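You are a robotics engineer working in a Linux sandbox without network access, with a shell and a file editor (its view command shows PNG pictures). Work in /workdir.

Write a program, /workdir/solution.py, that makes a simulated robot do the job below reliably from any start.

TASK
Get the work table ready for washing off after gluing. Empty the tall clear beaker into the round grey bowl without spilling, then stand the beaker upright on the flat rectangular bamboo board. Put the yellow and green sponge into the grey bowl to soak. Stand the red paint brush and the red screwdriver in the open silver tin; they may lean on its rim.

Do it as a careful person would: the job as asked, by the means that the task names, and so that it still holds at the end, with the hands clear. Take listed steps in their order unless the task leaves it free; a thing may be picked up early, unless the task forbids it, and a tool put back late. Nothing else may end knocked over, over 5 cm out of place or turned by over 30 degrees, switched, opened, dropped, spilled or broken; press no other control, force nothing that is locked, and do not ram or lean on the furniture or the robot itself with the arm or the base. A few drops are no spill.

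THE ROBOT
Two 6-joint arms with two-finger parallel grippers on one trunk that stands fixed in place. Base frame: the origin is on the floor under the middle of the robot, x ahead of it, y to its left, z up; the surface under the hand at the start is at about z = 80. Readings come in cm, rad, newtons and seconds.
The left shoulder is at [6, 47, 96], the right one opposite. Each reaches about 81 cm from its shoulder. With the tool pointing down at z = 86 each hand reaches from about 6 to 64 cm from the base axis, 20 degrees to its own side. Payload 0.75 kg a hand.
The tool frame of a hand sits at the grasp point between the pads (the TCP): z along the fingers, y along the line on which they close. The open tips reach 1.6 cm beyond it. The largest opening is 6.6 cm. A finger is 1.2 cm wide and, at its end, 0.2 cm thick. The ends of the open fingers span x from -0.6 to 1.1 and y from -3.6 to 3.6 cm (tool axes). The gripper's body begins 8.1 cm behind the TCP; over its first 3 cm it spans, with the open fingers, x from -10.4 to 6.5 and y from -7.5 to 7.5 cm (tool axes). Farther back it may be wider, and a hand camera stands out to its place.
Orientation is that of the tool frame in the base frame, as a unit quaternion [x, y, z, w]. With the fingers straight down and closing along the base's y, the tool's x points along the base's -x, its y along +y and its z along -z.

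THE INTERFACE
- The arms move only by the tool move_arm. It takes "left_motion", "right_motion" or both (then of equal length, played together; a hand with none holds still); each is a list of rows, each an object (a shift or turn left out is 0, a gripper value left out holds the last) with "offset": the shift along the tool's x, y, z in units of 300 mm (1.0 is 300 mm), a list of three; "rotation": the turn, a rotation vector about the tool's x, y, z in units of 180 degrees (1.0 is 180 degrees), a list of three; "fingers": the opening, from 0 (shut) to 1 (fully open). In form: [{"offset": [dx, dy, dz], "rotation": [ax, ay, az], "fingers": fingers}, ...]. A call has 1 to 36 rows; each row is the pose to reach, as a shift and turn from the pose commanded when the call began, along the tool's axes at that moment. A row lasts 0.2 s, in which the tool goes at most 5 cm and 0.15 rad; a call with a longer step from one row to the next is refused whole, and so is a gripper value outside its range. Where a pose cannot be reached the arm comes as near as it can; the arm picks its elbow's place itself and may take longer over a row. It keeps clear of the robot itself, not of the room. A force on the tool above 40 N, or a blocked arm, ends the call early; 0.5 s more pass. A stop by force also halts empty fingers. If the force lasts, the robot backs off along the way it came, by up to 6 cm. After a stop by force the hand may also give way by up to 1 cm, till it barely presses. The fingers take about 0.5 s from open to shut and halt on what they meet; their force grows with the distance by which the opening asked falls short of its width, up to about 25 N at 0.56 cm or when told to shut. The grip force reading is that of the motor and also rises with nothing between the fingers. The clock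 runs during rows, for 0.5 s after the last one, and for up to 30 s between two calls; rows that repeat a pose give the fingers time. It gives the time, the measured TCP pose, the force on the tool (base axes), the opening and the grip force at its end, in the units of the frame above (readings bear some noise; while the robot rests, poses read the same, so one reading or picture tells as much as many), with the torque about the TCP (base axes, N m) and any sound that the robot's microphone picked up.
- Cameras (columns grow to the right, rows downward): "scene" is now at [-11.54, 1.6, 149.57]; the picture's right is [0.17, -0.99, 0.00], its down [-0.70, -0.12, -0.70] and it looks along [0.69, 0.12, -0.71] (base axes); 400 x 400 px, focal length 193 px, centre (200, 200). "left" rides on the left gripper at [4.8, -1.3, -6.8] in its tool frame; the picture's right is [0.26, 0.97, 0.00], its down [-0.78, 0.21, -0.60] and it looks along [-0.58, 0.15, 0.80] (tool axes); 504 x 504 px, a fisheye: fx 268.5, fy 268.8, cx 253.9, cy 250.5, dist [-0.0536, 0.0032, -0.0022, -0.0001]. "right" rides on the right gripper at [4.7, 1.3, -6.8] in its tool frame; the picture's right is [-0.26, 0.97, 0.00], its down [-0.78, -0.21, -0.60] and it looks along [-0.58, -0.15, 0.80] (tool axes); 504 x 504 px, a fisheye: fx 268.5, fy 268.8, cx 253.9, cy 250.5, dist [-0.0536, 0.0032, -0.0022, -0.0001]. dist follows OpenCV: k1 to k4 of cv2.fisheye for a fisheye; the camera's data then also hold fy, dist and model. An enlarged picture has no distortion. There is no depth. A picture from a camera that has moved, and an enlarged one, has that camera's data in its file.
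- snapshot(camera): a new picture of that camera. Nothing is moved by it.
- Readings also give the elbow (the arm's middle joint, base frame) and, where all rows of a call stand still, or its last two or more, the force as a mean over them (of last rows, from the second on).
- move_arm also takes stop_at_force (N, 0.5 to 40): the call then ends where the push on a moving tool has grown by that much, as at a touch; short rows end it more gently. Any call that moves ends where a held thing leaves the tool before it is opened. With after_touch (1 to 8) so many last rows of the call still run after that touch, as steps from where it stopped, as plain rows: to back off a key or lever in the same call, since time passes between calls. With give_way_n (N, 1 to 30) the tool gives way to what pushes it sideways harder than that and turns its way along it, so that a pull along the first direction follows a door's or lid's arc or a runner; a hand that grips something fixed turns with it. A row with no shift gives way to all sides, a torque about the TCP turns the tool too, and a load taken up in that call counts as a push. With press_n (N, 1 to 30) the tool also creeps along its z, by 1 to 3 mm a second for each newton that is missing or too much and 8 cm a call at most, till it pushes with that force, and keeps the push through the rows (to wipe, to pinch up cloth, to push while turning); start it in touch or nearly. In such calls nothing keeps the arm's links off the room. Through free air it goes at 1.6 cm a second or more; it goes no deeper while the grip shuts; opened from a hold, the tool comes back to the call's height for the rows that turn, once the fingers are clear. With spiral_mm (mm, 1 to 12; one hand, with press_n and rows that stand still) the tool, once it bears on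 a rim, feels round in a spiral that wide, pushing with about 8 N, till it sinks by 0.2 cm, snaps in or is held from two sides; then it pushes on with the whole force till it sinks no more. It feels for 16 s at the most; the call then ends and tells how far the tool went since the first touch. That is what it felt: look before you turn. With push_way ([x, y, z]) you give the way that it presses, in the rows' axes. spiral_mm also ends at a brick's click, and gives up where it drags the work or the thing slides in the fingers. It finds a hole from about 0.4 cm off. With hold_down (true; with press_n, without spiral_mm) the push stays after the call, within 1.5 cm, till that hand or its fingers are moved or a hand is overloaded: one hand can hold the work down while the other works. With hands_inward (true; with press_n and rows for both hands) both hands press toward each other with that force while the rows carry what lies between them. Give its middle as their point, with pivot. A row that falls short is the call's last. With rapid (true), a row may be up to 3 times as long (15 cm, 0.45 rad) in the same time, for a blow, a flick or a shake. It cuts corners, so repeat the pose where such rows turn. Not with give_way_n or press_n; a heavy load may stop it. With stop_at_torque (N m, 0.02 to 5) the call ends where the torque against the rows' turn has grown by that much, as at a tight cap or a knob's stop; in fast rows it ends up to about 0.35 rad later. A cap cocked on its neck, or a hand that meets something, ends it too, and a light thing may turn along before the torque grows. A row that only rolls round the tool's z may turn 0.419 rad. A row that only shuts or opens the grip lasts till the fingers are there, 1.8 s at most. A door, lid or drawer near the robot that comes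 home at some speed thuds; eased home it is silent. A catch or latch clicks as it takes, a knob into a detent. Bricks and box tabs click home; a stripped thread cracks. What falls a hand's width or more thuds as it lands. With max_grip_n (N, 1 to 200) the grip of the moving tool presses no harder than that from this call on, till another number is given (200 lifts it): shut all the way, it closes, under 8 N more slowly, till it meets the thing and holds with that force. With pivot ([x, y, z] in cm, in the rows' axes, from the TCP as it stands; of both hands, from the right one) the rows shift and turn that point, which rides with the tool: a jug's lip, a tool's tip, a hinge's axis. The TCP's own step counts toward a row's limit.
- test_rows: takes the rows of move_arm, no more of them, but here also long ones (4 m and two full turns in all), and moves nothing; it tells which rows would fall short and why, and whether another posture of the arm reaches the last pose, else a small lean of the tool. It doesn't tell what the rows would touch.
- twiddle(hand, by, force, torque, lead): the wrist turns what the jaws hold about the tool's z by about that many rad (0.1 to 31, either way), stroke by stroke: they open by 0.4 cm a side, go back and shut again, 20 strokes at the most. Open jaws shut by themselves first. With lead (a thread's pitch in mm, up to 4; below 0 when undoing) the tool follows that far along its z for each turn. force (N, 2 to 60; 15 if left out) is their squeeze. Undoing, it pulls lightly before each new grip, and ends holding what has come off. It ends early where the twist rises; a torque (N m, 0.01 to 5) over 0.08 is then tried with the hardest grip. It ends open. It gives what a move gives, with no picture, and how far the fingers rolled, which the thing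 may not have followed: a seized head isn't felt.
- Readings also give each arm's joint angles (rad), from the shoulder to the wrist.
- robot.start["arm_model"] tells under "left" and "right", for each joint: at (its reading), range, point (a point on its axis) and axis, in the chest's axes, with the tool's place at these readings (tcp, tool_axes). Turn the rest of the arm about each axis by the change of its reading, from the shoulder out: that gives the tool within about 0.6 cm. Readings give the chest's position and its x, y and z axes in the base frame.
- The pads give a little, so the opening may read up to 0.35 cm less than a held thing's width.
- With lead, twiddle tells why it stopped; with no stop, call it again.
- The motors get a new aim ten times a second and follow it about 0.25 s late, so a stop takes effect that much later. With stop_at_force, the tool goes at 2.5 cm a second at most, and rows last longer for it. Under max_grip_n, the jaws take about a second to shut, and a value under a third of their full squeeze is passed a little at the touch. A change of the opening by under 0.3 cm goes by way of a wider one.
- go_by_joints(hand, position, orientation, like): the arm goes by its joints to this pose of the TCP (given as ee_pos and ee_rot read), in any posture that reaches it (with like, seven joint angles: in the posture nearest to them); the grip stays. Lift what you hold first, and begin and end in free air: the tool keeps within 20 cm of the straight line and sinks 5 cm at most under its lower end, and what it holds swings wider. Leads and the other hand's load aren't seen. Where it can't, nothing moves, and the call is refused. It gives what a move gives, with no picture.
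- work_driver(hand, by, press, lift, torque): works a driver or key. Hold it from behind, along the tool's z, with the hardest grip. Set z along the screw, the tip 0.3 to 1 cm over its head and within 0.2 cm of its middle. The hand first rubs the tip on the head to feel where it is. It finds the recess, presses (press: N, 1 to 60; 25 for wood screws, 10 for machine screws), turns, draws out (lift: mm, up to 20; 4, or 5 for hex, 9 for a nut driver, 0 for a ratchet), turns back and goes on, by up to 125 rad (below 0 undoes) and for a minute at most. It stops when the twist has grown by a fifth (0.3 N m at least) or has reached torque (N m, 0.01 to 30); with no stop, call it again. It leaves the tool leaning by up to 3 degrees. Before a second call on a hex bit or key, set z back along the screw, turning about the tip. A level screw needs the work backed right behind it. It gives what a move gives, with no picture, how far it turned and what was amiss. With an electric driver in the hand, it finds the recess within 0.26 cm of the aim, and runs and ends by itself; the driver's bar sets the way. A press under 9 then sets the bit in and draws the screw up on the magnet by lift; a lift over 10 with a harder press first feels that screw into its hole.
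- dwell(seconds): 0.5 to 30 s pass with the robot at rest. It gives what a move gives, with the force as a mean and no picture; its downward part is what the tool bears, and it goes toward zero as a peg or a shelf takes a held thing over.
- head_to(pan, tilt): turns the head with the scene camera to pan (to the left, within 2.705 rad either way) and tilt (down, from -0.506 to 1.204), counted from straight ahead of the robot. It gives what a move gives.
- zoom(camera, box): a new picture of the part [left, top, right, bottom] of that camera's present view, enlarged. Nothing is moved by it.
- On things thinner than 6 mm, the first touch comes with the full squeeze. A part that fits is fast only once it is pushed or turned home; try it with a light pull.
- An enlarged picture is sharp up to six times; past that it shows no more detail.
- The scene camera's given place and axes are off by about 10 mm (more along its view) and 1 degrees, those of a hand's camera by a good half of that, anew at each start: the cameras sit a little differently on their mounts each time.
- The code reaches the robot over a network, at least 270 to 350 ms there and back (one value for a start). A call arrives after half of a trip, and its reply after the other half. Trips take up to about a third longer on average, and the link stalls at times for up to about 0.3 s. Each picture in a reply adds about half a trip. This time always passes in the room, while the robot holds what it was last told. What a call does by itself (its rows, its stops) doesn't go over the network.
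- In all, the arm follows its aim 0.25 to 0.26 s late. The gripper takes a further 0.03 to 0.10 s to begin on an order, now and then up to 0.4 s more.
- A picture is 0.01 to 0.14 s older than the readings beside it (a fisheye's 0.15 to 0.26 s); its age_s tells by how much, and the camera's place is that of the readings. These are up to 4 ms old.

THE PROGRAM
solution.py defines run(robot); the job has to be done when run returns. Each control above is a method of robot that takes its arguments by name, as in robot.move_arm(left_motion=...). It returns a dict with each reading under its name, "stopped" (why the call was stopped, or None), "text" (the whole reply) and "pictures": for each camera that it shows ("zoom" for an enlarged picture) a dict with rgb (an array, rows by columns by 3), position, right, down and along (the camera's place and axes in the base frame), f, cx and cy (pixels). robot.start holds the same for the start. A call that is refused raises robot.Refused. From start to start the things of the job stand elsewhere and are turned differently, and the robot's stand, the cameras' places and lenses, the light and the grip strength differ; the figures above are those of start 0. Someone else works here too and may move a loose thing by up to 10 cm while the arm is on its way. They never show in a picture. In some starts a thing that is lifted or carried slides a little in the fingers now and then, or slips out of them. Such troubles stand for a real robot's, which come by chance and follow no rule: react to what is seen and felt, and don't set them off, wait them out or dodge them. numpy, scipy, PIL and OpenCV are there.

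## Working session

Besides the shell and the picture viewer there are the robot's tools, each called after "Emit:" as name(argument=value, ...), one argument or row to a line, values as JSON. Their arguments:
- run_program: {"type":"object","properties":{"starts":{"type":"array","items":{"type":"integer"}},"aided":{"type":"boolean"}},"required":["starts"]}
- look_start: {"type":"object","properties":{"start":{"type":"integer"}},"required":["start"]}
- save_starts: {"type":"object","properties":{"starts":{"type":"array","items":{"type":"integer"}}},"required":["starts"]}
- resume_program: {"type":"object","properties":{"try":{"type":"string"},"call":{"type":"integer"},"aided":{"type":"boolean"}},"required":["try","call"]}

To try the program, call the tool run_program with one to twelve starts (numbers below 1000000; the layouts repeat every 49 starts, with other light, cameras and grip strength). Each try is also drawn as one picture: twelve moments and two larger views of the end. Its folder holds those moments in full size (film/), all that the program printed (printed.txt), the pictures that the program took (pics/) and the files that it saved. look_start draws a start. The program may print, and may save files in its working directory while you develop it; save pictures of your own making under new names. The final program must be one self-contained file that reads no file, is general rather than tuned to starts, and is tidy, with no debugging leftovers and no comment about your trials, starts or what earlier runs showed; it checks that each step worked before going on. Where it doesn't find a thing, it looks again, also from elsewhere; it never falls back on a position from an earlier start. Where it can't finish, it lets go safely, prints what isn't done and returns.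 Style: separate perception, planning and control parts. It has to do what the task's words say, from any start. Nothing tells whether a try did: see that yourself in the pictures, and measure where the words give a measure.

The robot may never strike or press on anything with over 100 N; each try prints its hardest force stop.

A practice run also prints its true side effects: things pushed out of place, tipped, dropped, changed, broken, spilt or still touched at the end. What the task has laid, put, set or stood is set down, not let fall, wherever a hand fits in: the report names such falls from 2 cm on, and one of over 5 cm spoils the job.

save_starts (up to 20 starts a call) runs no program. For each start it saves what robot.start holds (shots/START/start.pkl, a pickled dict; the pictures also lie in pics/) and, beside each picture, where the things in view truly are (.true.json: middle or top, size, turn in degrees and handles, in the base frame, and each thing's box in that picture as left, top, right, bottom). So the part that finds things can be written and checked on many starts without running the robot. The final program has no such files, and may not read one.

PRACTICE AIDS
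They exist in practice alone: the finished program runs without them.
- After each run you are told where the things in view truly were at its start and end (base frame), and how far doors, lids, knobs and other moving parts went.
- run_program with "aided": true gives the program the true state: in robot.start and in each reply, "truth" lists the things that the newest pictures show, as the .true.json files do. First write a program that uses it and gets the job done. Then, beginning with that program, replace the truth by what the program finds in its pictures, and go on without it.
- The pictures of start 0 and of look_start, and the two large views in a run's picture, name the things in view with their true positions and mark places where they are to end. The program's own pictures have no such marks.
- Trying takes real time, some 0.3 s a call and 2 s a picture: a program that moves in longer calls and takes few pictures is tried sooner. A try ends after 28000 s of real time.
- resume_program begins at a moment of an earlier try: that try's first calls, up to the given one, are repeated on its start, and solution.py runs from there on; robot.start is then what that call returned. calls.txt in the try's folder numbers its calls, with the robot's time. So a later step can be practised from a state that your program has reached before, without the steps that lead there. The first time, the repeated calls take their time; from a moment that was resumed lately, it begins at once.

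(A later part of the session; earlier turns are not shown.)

Emit:
run_program(
  starts=[101,107,110,116,119,121,131,135,137,143,144,146],
  aided=true,
)

```text
start 101: the program ran to its end; ended at 23 s after 30 calls; force stops 0; side effects: none; picture: runs/010_start101/film.png
truly, at the start (base frame, cm): tall plastic beaker middle [42.7, 27.4, 86.0], turned -136.0 degrees; grey water bowl middle [60.0, 30.0, 83.0], turned -90.0 degrees; bamboo panel middle [48.0, 45.0, 80.9], turned 0.0 degrees; sponge middle [47.9, 9.8, 81.6]; paint brush middle [42.5, -6.8, 80.6], turned 17.0 degrees; brush tin middle [56.3, -7.5, 84.2], turned -2.0 degrees; grey sander stand middle [76.7, 181.6, 37.5], turned -90.0 degrees; red screwdriver middle [44.6, -27.8, 81.1], turned -89.0 degrees
truly, at the end (base frame, cm): tall plastic beaker middle [42.7, 27.4, 86.0], turned -136.0 degrees; grey water bowl middle [60.0, 30.0, 83.0], turned -90.0 degrees; bamboo panel middle [48.0, 45.0, 80.9], turned 0.0 degrees; sponge middle [47.9, 9.8, 81.6]; paint brush middle [42.5, -6.8, 80.6], turned 17.0 degrees; brush tin middle [56.3, -7.5, 84.2], turned -2.0 degrees; grey sander stand middle [76.7, 181.6, 37.5], turned -90.0 degrees; red screwdriver middle [44.6, -27.8, 81.1], turned -89.0 degrees

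start 107: the program ran to its end; ended at 25 s after 30 calls; force stops 0; side effects: none; picture: runs/010_start107/film.png
truly, at the start (base frame, cm): tall plastic beaker middle [37.5, 9.1, 86.0], turned 120.0 degrees; grey water bowl middle [55.0, 20.0, 83.0], turned -90.0 degrees; bamboo panel middle [36.4, 36.9, 80.9], turned 92.0 degrees; sponge middle [50.0, 5.7, 81.6]; paint brush middle [39.2, -17.7, 80.6], turned -122.0 degrees; brush tin middle [51.0, -17.6, 84.2], turned -166.0 degrees; red screwdriver middle [47.6, -33.9, 81.1], turned 19.0 degrees; short walnut brace middle [65.0, -32.0, 81.5], turned -74.0 degrees
truly, at the end (base frame, cm): tall plastic beaker middle [37.5, 9.1, 86.0], turned 120.0 degrees; grey water bowl middle [55.0, 20.0, 83.0], turned -90.0 degrees; bamboo panel middle [36.4, 36.9, 80.9], turned 92.0 degrees; sponge middle [50.0, 5.7, 81.6]; paint brush middle [39.2, -17.7, 80.6], turned -122.0 degrees; brush tin middle [51.0, -17.6, 84.2], turned -166.0 degrees; red screwdriver middle [47.6, -33.9, 81.1], turned 19.0 degrees; front parallel clamp handle middle [31.4, 62.6, 84.4], turned to 0.0 degrees (shut -2880.0, open 2880.0); front parallel clamp release button middle [26.1, 67.3, 84.4], slid to -0.0 (shut 0.0, open 0.5); side parallel clamp release button middle [16.9, 71.4, 88.5], slid to -0.0 (shut 0.0, open 0.5); side parallel clamp jaw middle [22.0, 72.2, 88.6], slid to 62.63 (shut 0.0, open 66.0)
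truly, parts that move: front parallel clamp handle turns from -2880 (shut) to 2880 (open) degrees: 0 at the start, 0 to 0 on the way, 0 at the end; front parallel clamp release button slides from 0 (shut) to 5 (open) mm: -0 at the start, -0 to -0 on the way, -0 at the end; side parallel clamp release button slides from 0 (shut) to 5 (open) mm: -0 at the start, -0 to -0 on the way, -0 at the end; side parallel clamp jaw slides from 0 (shut) to 660 (open) mm: 626.3 at the start, 626.3 to 626.3 on the way, 626.3 at the end

start 110: the program ran to its end; ended at 24 s after 30 calls; force stops 0; side effects: none; picture: runs/010_start110/film.png
truly, at the start (base frame, cm): tall plastic beaker middle [40.5, 21.1, 86.0], turned -100.0 degrees; grey water bowl middle [60.0, 30.0, 83.0], turned -90.0 degrees; bamboo panel middle [53.4, 49.2, 80.9], turned 174.0 degrees; sponge middle [40.2, 10.3, 81.6]; paint brush middle [46.6, -3.6, 80.6], turned -76.0 degrees; brush tin middle [58.9, -12.6, 84.2], turned -93.0 degrees; red screwdriver middle [47.4, -24.1, 81.1], turned -43.0 degrees
truly, at the end (base frame, cm): tall plastic beaker middle [40.5, 21.1, 86.0], turned -100.0 degrees; grey water bowl middle [60.0, 30.0, 83.0], turned -90.0 degrees; bamboo panel middle [53.4, 49.2, 80.9], turned 174.0 degrees; sponge middle [40.2, 10.3, 81.6]; paint brush middle [46.6, -3.6, 80.6], turned -76.0 degrees; brush tin middle [58.9, -12.6, 84.2], turned -93.0 degrees; red screwdriver middle [47.4, -24.1, 81.1], turned -43.0 degrees
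truly, parts that move: long trigger clamp trigger turns from 0 (shut) to 22 (open) degrees: -0 at the start, -0 to -0 on the way, -0 at the end

start 116: the program ran to its end; ended at 24 s after 30 calls; force stops 0; side effects: none; picture: runs/010_start116/film.png
truly, at the start (base frame, cm): tall plastic beaker middle [36.3, 18.2, 86.0], turned -107.0 degrees; grey water bowl middle [55.0, 25.0, 83.0], turned -90.0 degrees; bamboo panel middle [45.7, 42.4, 80.9], turned 7.0 degrees; sponge middle [40.6, 4.5, 81.6]; paint brush middle [36.5, -4.9, 80.6], turned -4.0 degrees; brush tin middle [53.0, -11.4, 84.2], turned -116.0 degrees; grey sander stand middle [71.7, 176.6, 37.5], turned -90.0 degrees; red screwdriver middle [45.8, -25.5, 81.1], turned 102.0 degrees; maple glue block middle [62.0, 5.0, 81.6], turned 0.0 degrees
truly, at the end (base frame, cm): tall plastic beaker middle [36.3, 18.2, 86.0], turned -107.0 degrees; grey water bowl middle [55.0, 25.0, 83.0], turned -90.0 degrees; bamboo panel middle [45.7, 42.4, 80.9], turned 7.0 degrees; sponge middle [40.6, 4.5, 81.6]; paint brush middle [36.5, -4.9, 80.6], turned -4.0 degrees; brush tin middle [53.0, -11.4, 84.2], turned -116.0 degrees; red screwdriver middle [45.8, -25.5, 81.1], turned 102.0 degrees; front parallel clamp handle middle [31.3, 67.7, 84.4], turned to 0.0 degrees (shut -2880.0, open 2880.0)
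truly, parts that move: long trigger clamp trigger turns from 0 (shut) to 22 (open) degrees: -0 at the start, -0 to -0 on the way, -0 at the end; long trigger clamp jaw slides from 0 (shut) to 610 (open) mm: 444.8 at the start, 444.8 to 444.8 on the way, 444.8 at the end; front parallel clamp handle turns from -2880 (shut) to 2880 (open) degrees: 0 at the start, 0 to 0 on the way, 0 at the end

start 119: the program ran to its end; ended at 25 s after 30 calls; force stops 0; side effects: none; picture: runs/010_start119/film.png
truly, at the start (base frame, cm): tall plastic beaker middle [37.4, 25.2, 86.0], turned 86.0 degrees; grey water bowl middle [55.0, 25.0, 83.0], turned -90.0 degrees; bamboo panel middle [37.8, 42.6, 80.9], turned -170.0 degrees; sponge middle [38.5, 11.6, 81.6]; paint brush middle [42.4, -8.2, 80.6], turned -115.0 degrees; brush tin middle [53.0, -9.0, 84.2], turned -90.0 degrees; grey sander stand middle [71.7, 176.6, 37.5], turned -90.0 degrees; red screwdriver middle [51.0, -21.8, 81.1], turned 165.0 degrees
truly, at the end (base frame, cm): tall plastic beaker middle [37.4, 25.2, 86.0], turned 86.0 degrees; grey water bowl middle [55.0, 25.0, 83.0], turned -90.0 degrees; bamboo panel middle [37.8, 42.6, 80.9], turned -170.0 degrees; sponge middle [38.5, 11.6, 81.6]; paint brush middle [42.4, -8.2, 80.6], turned -115.0 degrees; brush tin middle [53.0, -9.0, 84.2], turned -90.0 degrees; red screwdriver middle [51.0, -21.8, 81.1], turned 165.0 degrees; front parallel clamp handle middle [31.3, 67.7, 84.4], turned to 0.0 degrees (shut -2880.0, open 2880.0)
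truly, parts that move: long trigger clamp trigger turns from 0 (shut) to 22 (open) degrees: -0 at the start, -0 to -0 on the way, -0 at the end; long trigger clamp jaw slides from 0 (shut) to 610 (open) mm: 444.8 at the start, 444.8 to 444.8 on the way, 444.8 at the end; front parallel clamp handle turns from -2880 (shut) to 2880 (open) degrees: 0 at the start, 0 to 0 on the way, 0 at the end

start 121: the program ran to its end; ended at 25 s after 30 calls; force stops 0; side effects: none; picture: runs/010_start121/film.png
truly, at the start (base frame, cm): tall plastic beaker middle [38.8, 15.9, 86.0], turned -91.0 degrees; grey water bowl middle [60.0, 20.0, 83.0], turned -90.0 degrees; bamboo panel middle [43.8, 39.6, 80.9], turned 177.0 degrees; sponge middle [45.8, 2.6, 81.6]; paint brush middle [45.4, -19.1, 80.6], turned 39.0 degrees; brush tin middle [58.0, -14.0, 84.2], turned -90.0 degrees; grey sander stand middle [76.7, 171.6, 37.5], turned -90.0 degrees; red screwdriver middle [39.3, -33.0, 81.1], turned -135.0 degrees
truly, at the end (base frame, cm): tall plastic beaker middle [38.8, 15.9, 86.0], turned -91.0 degrees; grey water bowl middle [60.0, 20.0, 83.0], turned -90.0 degrees; bamboo panel middle [43.8, 39.6, 80.9], turned 177.0 degrees; sponge middle [45.8, 2.6, 81.6]; paint brush middle [45.4, -19.1, 80.6], turned 39.0 degrees; brush tin middle [58.0, -14.0, 84.2], turned -90.0 degrees; grey sander stand middle [76.7, 171.6, 37.5], turned -90.0 degrees; red screwdriver middle [39.3, -33.0, 81.1], turned -135.0 degrees; long trigger clamp release button middle [31.3, 66.7, 108.1], slid to -0.0 (shut 0.0, open 0.5); long trigger clamp jaw middle [31.3, 72.9, 107.8], slid to 44.48 (shut 0.0, open 61.0); front parallel clamp handle middle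 [36.3, 62.7, 84.4], turned to 0.0 degrees (shut -2880.0, open 2880.0); side parallel clamp release button middle [21.8, 71.5, 88.6], slid to -0.0 (shut 0.0, open 0.5); front parallel clamp release button middle [31.0, 67.4, 84.4], slid to -0.0 (shut 0.0, open 0.5); side parallel clamp jaw middle [27.0, 72.4, 88.6], slid to 62.63 (shut 0.0, open 66.0)
truly, parts that move: long trigger clamp trigger turns from 0 (shut) to 22 (open) degrees: -0 at the start, -0 to -0 on the way, -0 at the end; long trigger clamp jaw slides from 0 (shut) to 610 (open) mm: 444.8 at the start, 444.8 to 444.8 on the way, 444.8 at the end; front parallel clamp handle turns from -2880 (shut) to 2880 (open) degrees: 0 at the start, 0 to 0 on the way, 0 at the end; front parallel clamp release button slides from 0 (shut) to 5 (open) mm: -0 at the start, -0 to -0 on the way, -0 at the end; side parallel clamp release button slides from 0 (shut) to 5 (open) mm: -0 at the start, -0 to -0 on the way, -0 at the end; side parallel clamp jaw slides from 0 (shut) to 660 (open) mm: 626.3 at the start, 626.3 to 626.3 on the way, 626.3 at the end; long trigger clamp release button slides from 0 (shut) to 5 (open) mm: -0 at the start, -0 to -0 on the way, -0 at the end

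start 131: the program ran to its end; ended at 24 s after 30 calls; force stops 0; side effects: none; picture: runs/010_start131/film.png
truly, at the start (base frame, cm): tall plastic beaker middle [41.0, 22.8, 86.0], turned 97.0 degrees; grey water bowl middle [55.0, 30.0, 83.0], turned -90.0 degrees; bamboo panel middle [42.3, 49.8, 80.9], turned -172.0 degrees; sponge middle [34.6, 10.0, 81.6]; paint brush middle [40.2, -1.4, 80.6], turned -163.0 degrees; brush tin middle [54.2, -6.9, 84.2], turned -2.0 degrees; red screwdriver middle [50.1, -23.2, 81.1], turned 19.0 degrees
truly, at the end (base frame, cm): tall plastic beaker middle [41.0, 22.8, 86.0], turned 97.0 degrees; grey water bowl middle [55.0, 30.0, 83.0], turned -90.0 degrees; bamboo panel middle [42.3, 49.8, 80.9], turned -172.0 degrees; sponge middle [34.6, 10.0, 81.6]; paint brush middle [40.2, -1.4, 80.6], turned -163.0 degrees; brush tin middle [54.2, -6.9, 84.2], turned -2.0 degrees; red screwdriver middle [50.1, -23.2, 81.1], turned 19.0 degrees

start 135: the program ran to its end; ended at 24 s after 30 calls; force stops 0; side effects: none; picture: runs/010_start135/film.png
truly, at the start (base frame, cm): tall plastic beaker middle [40.6, 29.7, 86.0], turned 93.0 degrees; grey water bowl middle [55.0, 30.0, 83.0], turned -90.0 degrees; bamboo panel middle [47.2, 49.4, 80.9], turned -92.0 degrees; sponge middle [50.9, 17.4, 81.6]; paint brush middle [46.1, 4.7, 80.6], turned 2.0 degrees; brush tin middle [53.4, -11.3, 84.2], turned 14.0 degrees; grey sander stand middle [71.7, 181.6, 37.5], turned -90.0 degrees; red screwdriver middle [41.8, -11.1, 81.1], turned -127.0 degrees; long trigger clamp trigger middle [26.3, 78.7, 112.8], turned to -0.0 degrees (shut 0.0, open 22.0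); green trigger clamp middle [68.5, 34.0, 81.7], turned -90.0 degrees; front parallel clamp handle middle [31.3, 72.7, 84.4], turned to 0.0 degrees (shut -2880.0, open 2880.0)
truly, at the end (base frame, cm): tall plastic beaker middle [40.6, 29.7, 86.0], turned 93.0 degrees; grey water bowl middle [55.0, 30.0, 83.0], turned -90.0 degrees; bamboo panel middle [47.2, 49.4, 80.9], turned -92.0 degrees; sponge middle [50.9, 17.4, 81.6]; paint brush middle [46.1, 4.7, 80.6], turned 2.0 degrees; brush tin middle [53.4, -11.3, 84.2], turned 14.0 degrees; grey sander stand middle [71.7, 181.6, 37.5], turned -90.0 degrees; red screwdriver middle [41.8, -11.1, 81.1], turned -127.0 degrees
truly, parts that move: long trigger clamp trigger turns from 0 (shut) to 22 (open) degrees: -0 at the start, -0 to -0 on the way, -0 at the end; front parallel clamp handle turns from -2880 (shut) to 2880 (open) degrees: 0 at the start, 0 to 0 on the way, 0 at the end

start 137: the program ran to its end; ended at 24 s after 30 calls; force stops 0; side effects: none; picture: runs/010_start137/film.png
truly, at the start (base frame, cm): tall plastic beaker middle [45.1, 11.5, 86.0], turned 109.0 degrees; grey water bowl middle [60.0, 25.0, 83.0], turned -90.0 degrees; bamboo panel middle [47.9, 42.0, 80.9], turned -3.0 degrees; sponge middle [56.0, 4.9, 81.6]; paint brush middle [44.0, -20.6, 80.6], turned 151.0 degrees; brush tin middle [46.4, -2.3, 84.2], turned -156.0 degrees; grey sander stand middle [76.7, 176.6, 37.5], turned -90.0 degrees; red screwdriver middle [56.3, -18.1, 81.1], turned -100.0 degrees
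truly, at the end (base frame, cm): tall plastic beaker middle [45.1, 11.5, 86.0], turned 109.0 degrees; grey water bowl middle [60.0, 25.0, 83.0], turned -90.0 degrees; bamboo panel middle [47.9, 42.0, 80.9], turned -3.0 degrees; sponge middle [56.0, 4.9, 81.6]; paint brush middle [44.0, -20.6, 80.6], turned 151.0 degrees; brush tin middle [46.4, -2.3, 84.2], turned -156.0 degrees; red screwdriver middle [56.3, -18.1, 81.1], turned -100.0 degrees; front parallel clamp handle middle [36.3, 67.7, 84.4], turned to 0.0 degrees (shut -2880.0, open 2880.0)
truly, parts that move: long trigger clamp jaw slides from 0 (shut) to 610 (open) mm: 444.8 at the start, 444.8 to 444.8 on the way, 444.8 at the end; front parallel clamp handle turns from -2880 (shut) to 2880 (open) degrees: 0 at the start, 0 to 0 on the way, 0 at the end

start 143: the program ran to its end; ended at 24 s after 30 calls; force stops 0; side effects: none; picture: runs/010_start143/film.png
truly, at the start (base frame, cm): tall plastic beaker middle [34.4, 21.3, 86.0], turned -170.0 degrees; grey water bowl middle [55.0, 30.0, 83.0], turned -90.0 degrees; bamboo panel middle [39.5, 42.2, 80.9], turned 90.0 degrees; sponge middle [46.3, 15.0, 81.6]; paint brush middle [49.6, -13.1, 80.6], turned 173.0 degrees; brush tin middle [48.1, -5.0, 84.2], turned -89.0 degrees; red screwdriver middle [41.7, -25.0, 81.1], turned -175.0 degrees; maple glue block middle [62.0, 10.0, 81.6], turned 0.0 degrees
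truly, at the end (base frame, cm): tall plastic beaker middle [34.4, 21.3, 86.0], turned -170.0 degrees; grey water bowl middle [55.0, 30.0, 83.0], turned -90.0 degrees; bamboo panel middle [39.5, 42.2, 80.9], turned 90.0 degrees; sponge middle [46.3, 15.0, 81.6]; paint brush middle [49.6, -13.1, 80.6], turned 173.0 degrees; brush tin middle [48.1, -5.0, 84.2], turned -89.0 degrees; red screwdriver middle [41.7, -25.0, 81.1], turned -175.0 degrees

start 144: the program ran to its end; ended at 25 s after 30 calls; force stops 0; side effects: none; picture: runs/010_start144/film.png
truly, at the start (base frame, cm): tall plastic beaker middle [44.9, 19.8, 86.0], turned -125.0 degrees; grey water bowl middle [60.0, 20.0, 83.0], turned -90.0 degrees; bamboo panel middle [58.2, 39.6, 80.9], turned 84.0 degrees; sponge middle [54.6, 0.9, 81.6]; paint brush middle [50.9, -21.5, 80.6], turned -4.0 degrees; brush tin middle [46.9, -12.2, 84.2], turned 9.0 degrees; grey sander stand middle [76.7, 171.6, 37.5], turned -90.0 degrees; red screwdriver middle [44.3, -39.4, 81.1], turned -100.0 degrees
truly, at the end (base frame, cm): tall plastic beaker middle [44.9, 19.8, 86.0], turned -125.0 degrees; grey water bowl middle [60.0, 20.0, 83.0], turned -90.0 degrees; bamboo panel middle [58.2, 39.6, 80.9], turned 84.0 degrees; sponge middle [54.6, 0.9, 81.6]; paint brush middle [50.9, -21.5, 80.6], turned -4.0 degrees; brush tin middle [46.9, -12.2, 84.2], turned 9.0 degrees; grey sander stand middle [76.7, 171.6, 37.5], turned -90.0 degrees; red screwdriver middle [44.3, -39.4, 81.1], turned -100.0 degrees; long trigger clamp jaw middle [31.3, 72.9, 107.8], slid to 44.48 (shut 0.0, open 61.0); front parallel clamp handle middle [36.3, 62.7, 84.4], turned to 0.0 degrees (shut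 -2880.0, open 2880.0); side parallel clamp release button middle [21.8, 71.5, 88.6], slid to -0.0 (shut 0.0, open 0.5); front parallel clamp release button middle [31.0, 67.4, 84.4], slid to -0.0 (shut 0.0, open 0.5); side parallel clamp jaw middle [27.0, 72.4, 88.6], slid to 62.63 (shut 0.0, open 66.0)
truly, parts that move: long trigger clamp jaw slides from 0 (shut) to 610 (open) mm: 444.8 at the start, 444.8 to 444.8 on the way, 444.8 at the end; front parallel clamp handle turns from -2880 (shut) to 2880 (open) degrees: 0 at the start, 0 to 0 on the way, 0 at the end; front parallel clamp release button slides from 0 (shut) to 5 (open) mm: -0 at the start, -0 to -0 on the way, -0 at the end; side parallel clamp release button slides from 0 (shut) to 5 (open) mm: -0 at the start, -0 to -0 on the way, -0 at the end; side parallel clamp jaw slides from 0 (shut) to 660 (open) mm: 626.3 at the start, 626.3 to 626.3 on the way, 626.3 at the end

start 146: the program ran to its end; ended at 25 s after 30 calls; force stops 0; side effects: none; picture: runs/010_start146/film.png
truly, at the start (base frame, cm): tall plastic beaker middle [36.7, 14.7, 86.0], turned -37.0 degrees; grey water bowl middle [55.0, 25.0, 83.0], turned -90.0 degrees; bamboo panel middle [43.0, 42.2, 80.9], turned 11.0 degrees; sponge middle [49.2, 10.7, 81.6]; paint brush middle [43.3, -9.0, 80.6], turned -91.0 degrees; brush tin middle [51.6, -2.6, 84.2], turned 9.0 degrees; red screwdriver middle [43.3, -34.5, 81.1], turned -138.0 degrees
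truly, at the end (base frame, cm): tall plastic beaker middle [36.7, 14.7, 86.0], turned -37.0 degrees; grey water bowl middle [55.0, 25.0, 83.0], turned -90.0 degrees; bamboo panel middle [43.0, 42.2, 80.9], turned 11.0 degrees; sponge middle [49.2, 10.7, 81.6]; paint brush middle [43.3, -9.0, 80.6], turned -91.0 degrees; brush tin middle [51.6, -2.6, 84.2], turned 9.0 degrees; red screwdriver middle [43.3, -34.5, 81.1], turned -138.0 degrees; front parallel clamp handle middle [31.3, 67.7, 84.4], turned to 0.0 degrees (shut -2880.0, open 2880.0)
truly, parts that move: long trigger clamp jaw slides from 0 (shut) to 610 (open) mm: 444.8 at the start, 444.8 to 444.8 on the way, 444.8 at the end; front parallel clamp handle turns from -2880 (shut) to 2880 (open) degrees: 0 at the start, 0 to 0 on the way, 0 at the end
```

```bash
cd /workdir && ls -la . dev runs && cat dev/base.py dev/kin.py dev/arm2.py
```

```text
.:
total 52
drwxr-xr-x  7 agent agent 4096 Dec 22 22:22 .
drwxr-xr-x 22 root  root  4096 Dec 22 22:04 ..
drwxr-xr-x  2 agent agent 4096 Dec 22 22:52 dev
-rw-r--r--  1 agent agent  583 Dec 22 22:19 lay.py
-rw-r--r--  1 agent agent 1613 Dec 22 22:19 lay2.py
-rw-r--r--  1 agent agent  720 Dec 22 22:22 mont.py
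drwxr-xr-x  2 agent agent 4096 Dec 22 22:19 pics
drwxr-xr-x 24 agent agent 4096 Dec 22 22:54 runs
drwxr-xr-x 51 agent agent 4096 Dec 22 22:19 shots
-rw-r--r--  1 agent agent 8447 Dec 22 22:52 solution.py
drwxr-xr-x  3 agent agent 4096 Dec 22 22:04 start0

dev:
total 60
drwxr-xr-x 2 agent agent 4096 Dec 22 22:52 .
drwxr-xr-x 7 agent agent 4096 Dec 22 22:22 ..
-rw-r--r-- 1 agent agent 3375 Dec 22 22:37 arm2.py
-rw-r--r-- 1 agent agent 3104 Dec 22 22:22 base.py
-rw-r--r-- 1 agent agent 3301 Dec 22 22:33 cal.py
-rw-r--r-- 1 agent agent  692 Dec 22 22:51 data.py
-rw-r--r-- 1 agent agent  965 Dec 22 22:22 e1.py
-rw-r--r-- 1 agent agent 1263 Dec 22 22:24 e2.py
-rw-r--r-- 1 agent agent 1519 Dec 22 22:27 e3.py
-rw-r--r-- 1 agent agent 2158 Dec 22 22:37 e4.py
-rw-r--r-- 1 agent agent 3364 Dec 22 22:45 e5.py
-rw-r--r-- 1 agent agent  719 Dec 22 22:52 e6.py
-rw-r--r-- 1 agent agent 3675 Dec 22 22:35 handerr.py
-rw-r--r-- 1 agent agent 1249 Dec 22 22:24 kin.py
-rw-r--r-- 1 agent agent 3299 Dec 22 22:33 vis.py

runs:
total 96
drwxr-xr-x 24 agent agent 4096 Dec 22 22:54 .
drwxr-xr-x  7 agent agent 4096 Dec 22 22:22 ..
drwxr-xr-x  4 agent agent 4096 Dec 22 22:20 004_start0
drwxr-xr-x  4 agent agent 4096 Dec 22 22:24 005_start0
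drwxr-xr-x  4 agent agent 4096 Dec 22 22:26 006_start0
drwxr-xr-x  4 agent agent 4096 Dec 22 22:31 007_start0
drwxr-xr-x  4 agent agent 4096 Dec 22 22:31 007_start1
drwxr-xr-x  4 agent agent 4096 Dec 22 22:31 007_start34
drwxr-xr-x  4 agent agent 4096 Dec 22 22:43 008_start50
drwxr-xr-x  4 agent agent 4096 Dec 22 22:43 008_start53
drwxr-xr-x  4 agent agent 4096 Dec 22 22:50 009_start54
drwxr-xr-x  4 agent agent 4096 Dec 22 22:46 009_start59
drwxr-xr-x  4 agent agent 4096 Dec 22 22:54 010_start101
drwxr-xr-x  4 agent agent 4096 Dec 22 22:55 010_start107
drwxr-xr-x  4 agent agent 4096 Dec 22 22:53 010_start110
drwxr-xr-x  4 agent agent 4096 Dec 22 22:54 010_start116
drwxr-xr-x  4 agent agent 4096 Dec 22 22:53 010_start119
drwxr-xr-x  4 agent agent 4096 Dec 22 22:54 010_start121
drwxr-xr-x  4 agent agent 4096 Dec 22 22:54 010_start131
drwxr-xr-x  4 agent agent 4096 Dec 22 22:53 010_start135
drwxr-xr-x  4 agent agent 4096 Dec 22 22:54 010_start137
drwxr-xr-x  4 agent agent 4096 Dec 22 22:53 010_start143
drwxr-xr-x  4 agent agent 4096 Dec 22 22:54 010_start144
drwxr-xr-x  4 agent agent 4096 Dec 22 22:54 010_start146
import numpy as np, pickle, cv2
from scipy.spatial.transform import Rotation as Rot
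def unit(v): v=np.asarray(v,float); return v/np.linalg.norm(v)
def frame(z,y):
    z=unit(z); y=np.asarray(y,float); y=unit(y-z*(y@z)); return np.column_stack([np.cross(y,z),y,z])
DOWN=frame([0,0,-1],[0,1,0])
def rz(a): return Rot.from_rotvec([0,0,np.radians(a)]).as_matrix()
def ry(a): return Rot.from_rotvec([0,np.radians(a),0]).as_matrix()
def rx(a): return Rot.from_rotvec([np.radians(a),0,0]).as_matrix()
LOG=[]
class Arm:
    def __init__(s,robot,side):
        s.robot=robot;s.side=side;s.read(robot.start);s.cp=s.p.copy();s.cR=s.R.copy()
    def read(s,r):
        s.r=r;s.p=np.array(r[s.side+'_ee_pos']);s.R=Rot.from_quat(r[s.side+'_ee_rot']).as_matrix();s.q=np.array(r[s.side+'_joint angles'])
        s.w=r[s.side+'_grip_width'];s.F=np.array(r.get(s.side+'_mean force',r[s.side+'_wrist_force']))
    def play(s,poses,fingers=None,**kw):
        for i in range(0,len(poses),36):
            ch=poses[i:i+36]
            rows=[{'offset':list(s.cR.T@(p-s.cp)/30),'rotation':list(Rot.from_matrix(s.cR.T@R).as_rotvec()/np.pi)} for p,R in ch]
            if fingers is not None:
                for r in rows:r['fingers']=fingers
            r=s.robot.move_arm(**{s.side+'_motion':rows},**kw);s.read(r)
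            s.cp,s.cR=ch[-1]
            extra=[l for l in r['text'].split('\n') if not l.startswith(('left_','right_','chest','head','clock','left joints','right joints'))]
            print(s.side,'t',r['clock'],'cmd',s.cp.round(2),'err',(s.p-s.cp).round(2),np.degrees(Rot.from_matrix(s.R@s.cR.T).as_rotvec()).round(1),'F',s.F,'w',s.w,r[s.side+'_grasp_force'],'q',s.q.round(2),r['stopped'] or '',extra or '')
            if r['stopped']:
                s.cp,s.cR=s.p.copy(),s.R.copy();return r
        return r
    def go(s,p=None,R=None,step=3.,turn=.12,**kw):
        p=s.cp if p is None else np.array(p,float);R=s.cR if R is None else R
        rv=Rot.from_matrix(R@s.cR.T).as_rotvec()
        n=int(max(1,np.ceil(np.linalg.norm(p-s.cp)/step),np.ceil(np.linalg.norm(rv)/turn)))
        return s.play([(s.cp+(p-s.cp)*k/n,Rot.from_rotvec(rv*k/n).as_matrix()@s.cR) for k in range(1,n+1)],**kw)
def zoom_at(robot,P,half=33,tag=None,arm=None):
    p=robot.start['pictures']['scene'] if not hasattr(zoom_at,'cam') else zoom_at.cam
    d=np.array(P)-p['position']
    u=p['cx']+p['f']*d@p['right']/(d@p['along']); v=p['cy']+p['f']*d@p['down']/(d@p['along'])
    u=int(np.clip(u,half,400-half));v=int(np.clip(v,half,400-half))
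    r=robot.zoom(camera='scene',box=[u-half,v-half,u+half,v+half])
    LOG.append(dict(tag=tag,pic=r['pictures']['zoom'],truth=r.get('truth'),read=arm and {k:v for k,v in arm.r.items() if k not in('pictures','truth','text')}))
    return r
def snap(robot,cam,tag=None,arm=None):
    r=robot.snapshot(camera=cam)
    LOG.append(dict(tag=tag,pic=r['pictures'][cam],truth=r.get('truth'),read=arm and {k:v for k,v in arm.r.items() if k not in('pictures','truth','text')}))
    return r
def save(): pickle.dump(LOG,open('log.pkl','wb'))
def truth(r): return {t['name']:t for t in r['truth']}
UP,FORE,HAND,BEND=30.594,30.0,19.98,0.1974
LIM=np.array([[-3.054,3.054],[-1.815,1.2217],[0.035,3.106],[-3.054,3.054],[-1.8326,2.199],[-3.054,3.054]])
def RY(a): c,s=np.cos(a),np.sin(a); return np.array([[c,0,s],[0,1,0],[-s,0,c]])
def RZ(a): c,s=np.cos(a),np.sin(a); return np.array([[c,-s,0],[s,c,0],[0,0,1]])
def sgn(side): return np.array([-1,1,1,-1,1,-1.]) if side=='left' else np.ones(6)
def sh(side): return np.array([6,47 if side=='left' else -47,96.])
def fk(side,q):
    q=q*sgn(side);A=RZ(q[0])
    e=sh(side)+A@RY(q[1]+BEND)[:,2]*UP
    F=A@RY(q[1]+q[2]);w=e+F[:,2]*FORE
    R=F@RZ(q[3])@RY(q[4])@RZ(q[5])
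    return w+R[:,2]*HAND,R
def ik(side,p,R,like=None):
    w=p-R[:,2]*HAND-sh(side);d=np.linalg.norm(w)
    if d>UP+FORE: return None
    a=np.arctan2(w[1],w[0]);el=np.arctan2(np.hypot(w[0],w[1]),w[2])
    u=el-np.arccos((UP**2+d*d-FORE**2)/(2*UP*d));f=el+np.arccos((FORE**2+d*d-UP**2)/(2*FORE*d))
    M=(RZ(a)@RY(f)).T@R
    out=[]
    for s in(1,-1):
        out.append(np.array([a,u-BEND,f-u+BEND,np.arctan2(s*M[1,2],s*M[0,2]),s*np.arccos(np.clip(M[2,2],-1,1)),np.arctan2(s*M[2,1],-s*M[2,0])])*sgn(side))
    return out[0] if like is None else min(out,key=lambda q:np.abs(q-like).sum())
def q6(q): return np.delete(np.array(q),2)
class Arm2:
    def __init__(s,robot,side):
        s.robot=robot;s.side=side;s.read(robot.start);s.cp=s.p.copy();s.cR=s.R.copy();s.goal=s.q.copy();s.way=np.zeros(6);s.bias=np.zeros(6);s.quiet=False
    def read(s,r):
        s.r=r;s.p=np.array(r[s.side+'_ee_pos']);s.R=Rot.from_quat(r[s.side+'_ee_rot']).as_matrix();s.q=q6(r[s.side+'_joint angles'])
        s.w=r[s.side+'_grip_width'];s.F=np.array(r.get(s.side+'_mean force',r[s.side+'_wrist_force']))
    @property
    def gp(s): return fk(s.side,s.goal)[0]
    @property
    def gR(s): return fk(s.side,s.goal)[1]
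    def jump(s,p,R):
        p=np.array(p,float);q=ik(s.side,p,R)
        r=s.robot.go_by_joints(hand=s.side,position=list(p),orientation=list(Rot.from_matrix(R).as_quat()),like=list(np.insert(q,2,0)))
        s.read(r);s.way=np.sign(q-s.goal);s.cp,s.cR,s.goal=p,R,q;s.say(r,q)
    def say(s,r,qc):
        extra=[l for l in r['text'].split('\n') if not l.startswith(('left_','right_','chest','head','clock','left joints','right joints'))]
        LOG.append(dict(tag='move',side=s.side,qc=qc,q=s.q,goal=s.goal,way=s.way.copy(),F=s.F))
        if not s.quiet or extra: print(s.side[0],r['clock'],'goal',s.gp.round(1),'err',(s.p-s.gp).round(2),((s.q-s.goal)*1000).round(),'F',s.F.round(),'w',s.w,r[s.side+'_grasp_force'],'q',s.q.round(2),r['stopped'] or '',extra or '')
    def lead(s,q):
        p,R=fk(s.side,q);reach=np.hypot(*(p-12*R[:,2]-sh(s.side))[:2])
        band=np.array([4,8+0.32*reach,11,4,5,4])/1000;sag=np.array([0,(reach-14)*0.78,7,-3,1,0])/1000
        return band*s.way-sag+s.bias
    def follow(s,qs,fingers=None,**kw):
        for i in range(0,len(qs),36):
            rows=[]
            for q in qs[i:i+36]:
                s.way=np.clip(s.way+(q-s.goal)/0.004,-1,1);s.goal=q;qc=q+s.lead(q);p,R=fk(s.side,qc)
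                rows.append({'offset':list(s.cR.T@(p-s.cp)/30),'rotation':list(Rot.from_matrix(s.cR.T@R).as_rotvec()/np.pi)})
                if fingers is not None: rows[-1]['fingers']=fingers
            r=s.robot.move_arm(**{s.side+'_motion':rows},**kw);s.read(r);s.cp,s.cR=p,R
            s.say(r,qc)
            if r['stopped']:
                s.cp,s.cR,s.goal=s.p.copy(),s.R.copy(),s.q.copy();return r
        return r
    def go(s,p=None,R=None,step=2.,turn=.08,**kw):
        p0,R0=fk(s.side,s.goal)
        p=p0 if p is None else np.array(p,float);R=R0 if R is None else R
        rv=Rot.from_matrix(R@R0.T).as_rotvec()
        n=int(max(1,np.ceil(np.linalg.norm(p-p0)/step),np.ceil(np.linalg.norm(rv)/turn)))
        qs=[s.goal]
        for k in range(1,n+1): qs.append(ik(s.side,p0+(p-p0)*k/n,Rot.from_rotvec(rv*k/n).as_matrix()@R0,qs[-1]))
        return s.follow(qs[1:],**kw)
    def goq(s,q,step=2.,turn=.08,**kw):
        P=[fk(s.side,s.goal+(q-s.goal)*t) for t in np.linspace(0,1,11)]
        n=int(max(1,np.ceil(10*max(max(np.linalg.norm(a[0]-b[0])/step,Rot.from_matrix(a[1].T@b[1]).magnitude()/turn) for a,b in zip(P,P[1:])))))
        return s.follow([s.goal+(q-s.goal)*k/n for k in range(1,n+1)],**kw)
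def radial(side,p,tilt=0,roll=0,az=0):
    d=np.array(p)-sh(side);return rz(np.degrees(np.arctan2(d[1],d[0]))+az)@ry(-tilt)@rz(roll)@DOWN
def park(A): 
    p=[24,36 if A.side=='left' else -40,114];A.jump(p,radial(A.side,p))
def head(robot,pan=0.,tilt=.85):
    robot.head_to(pan=pan,tilt=tilt);zoom_at.cam=snap(robot,'scene','wide')['pictures']['scene']
```

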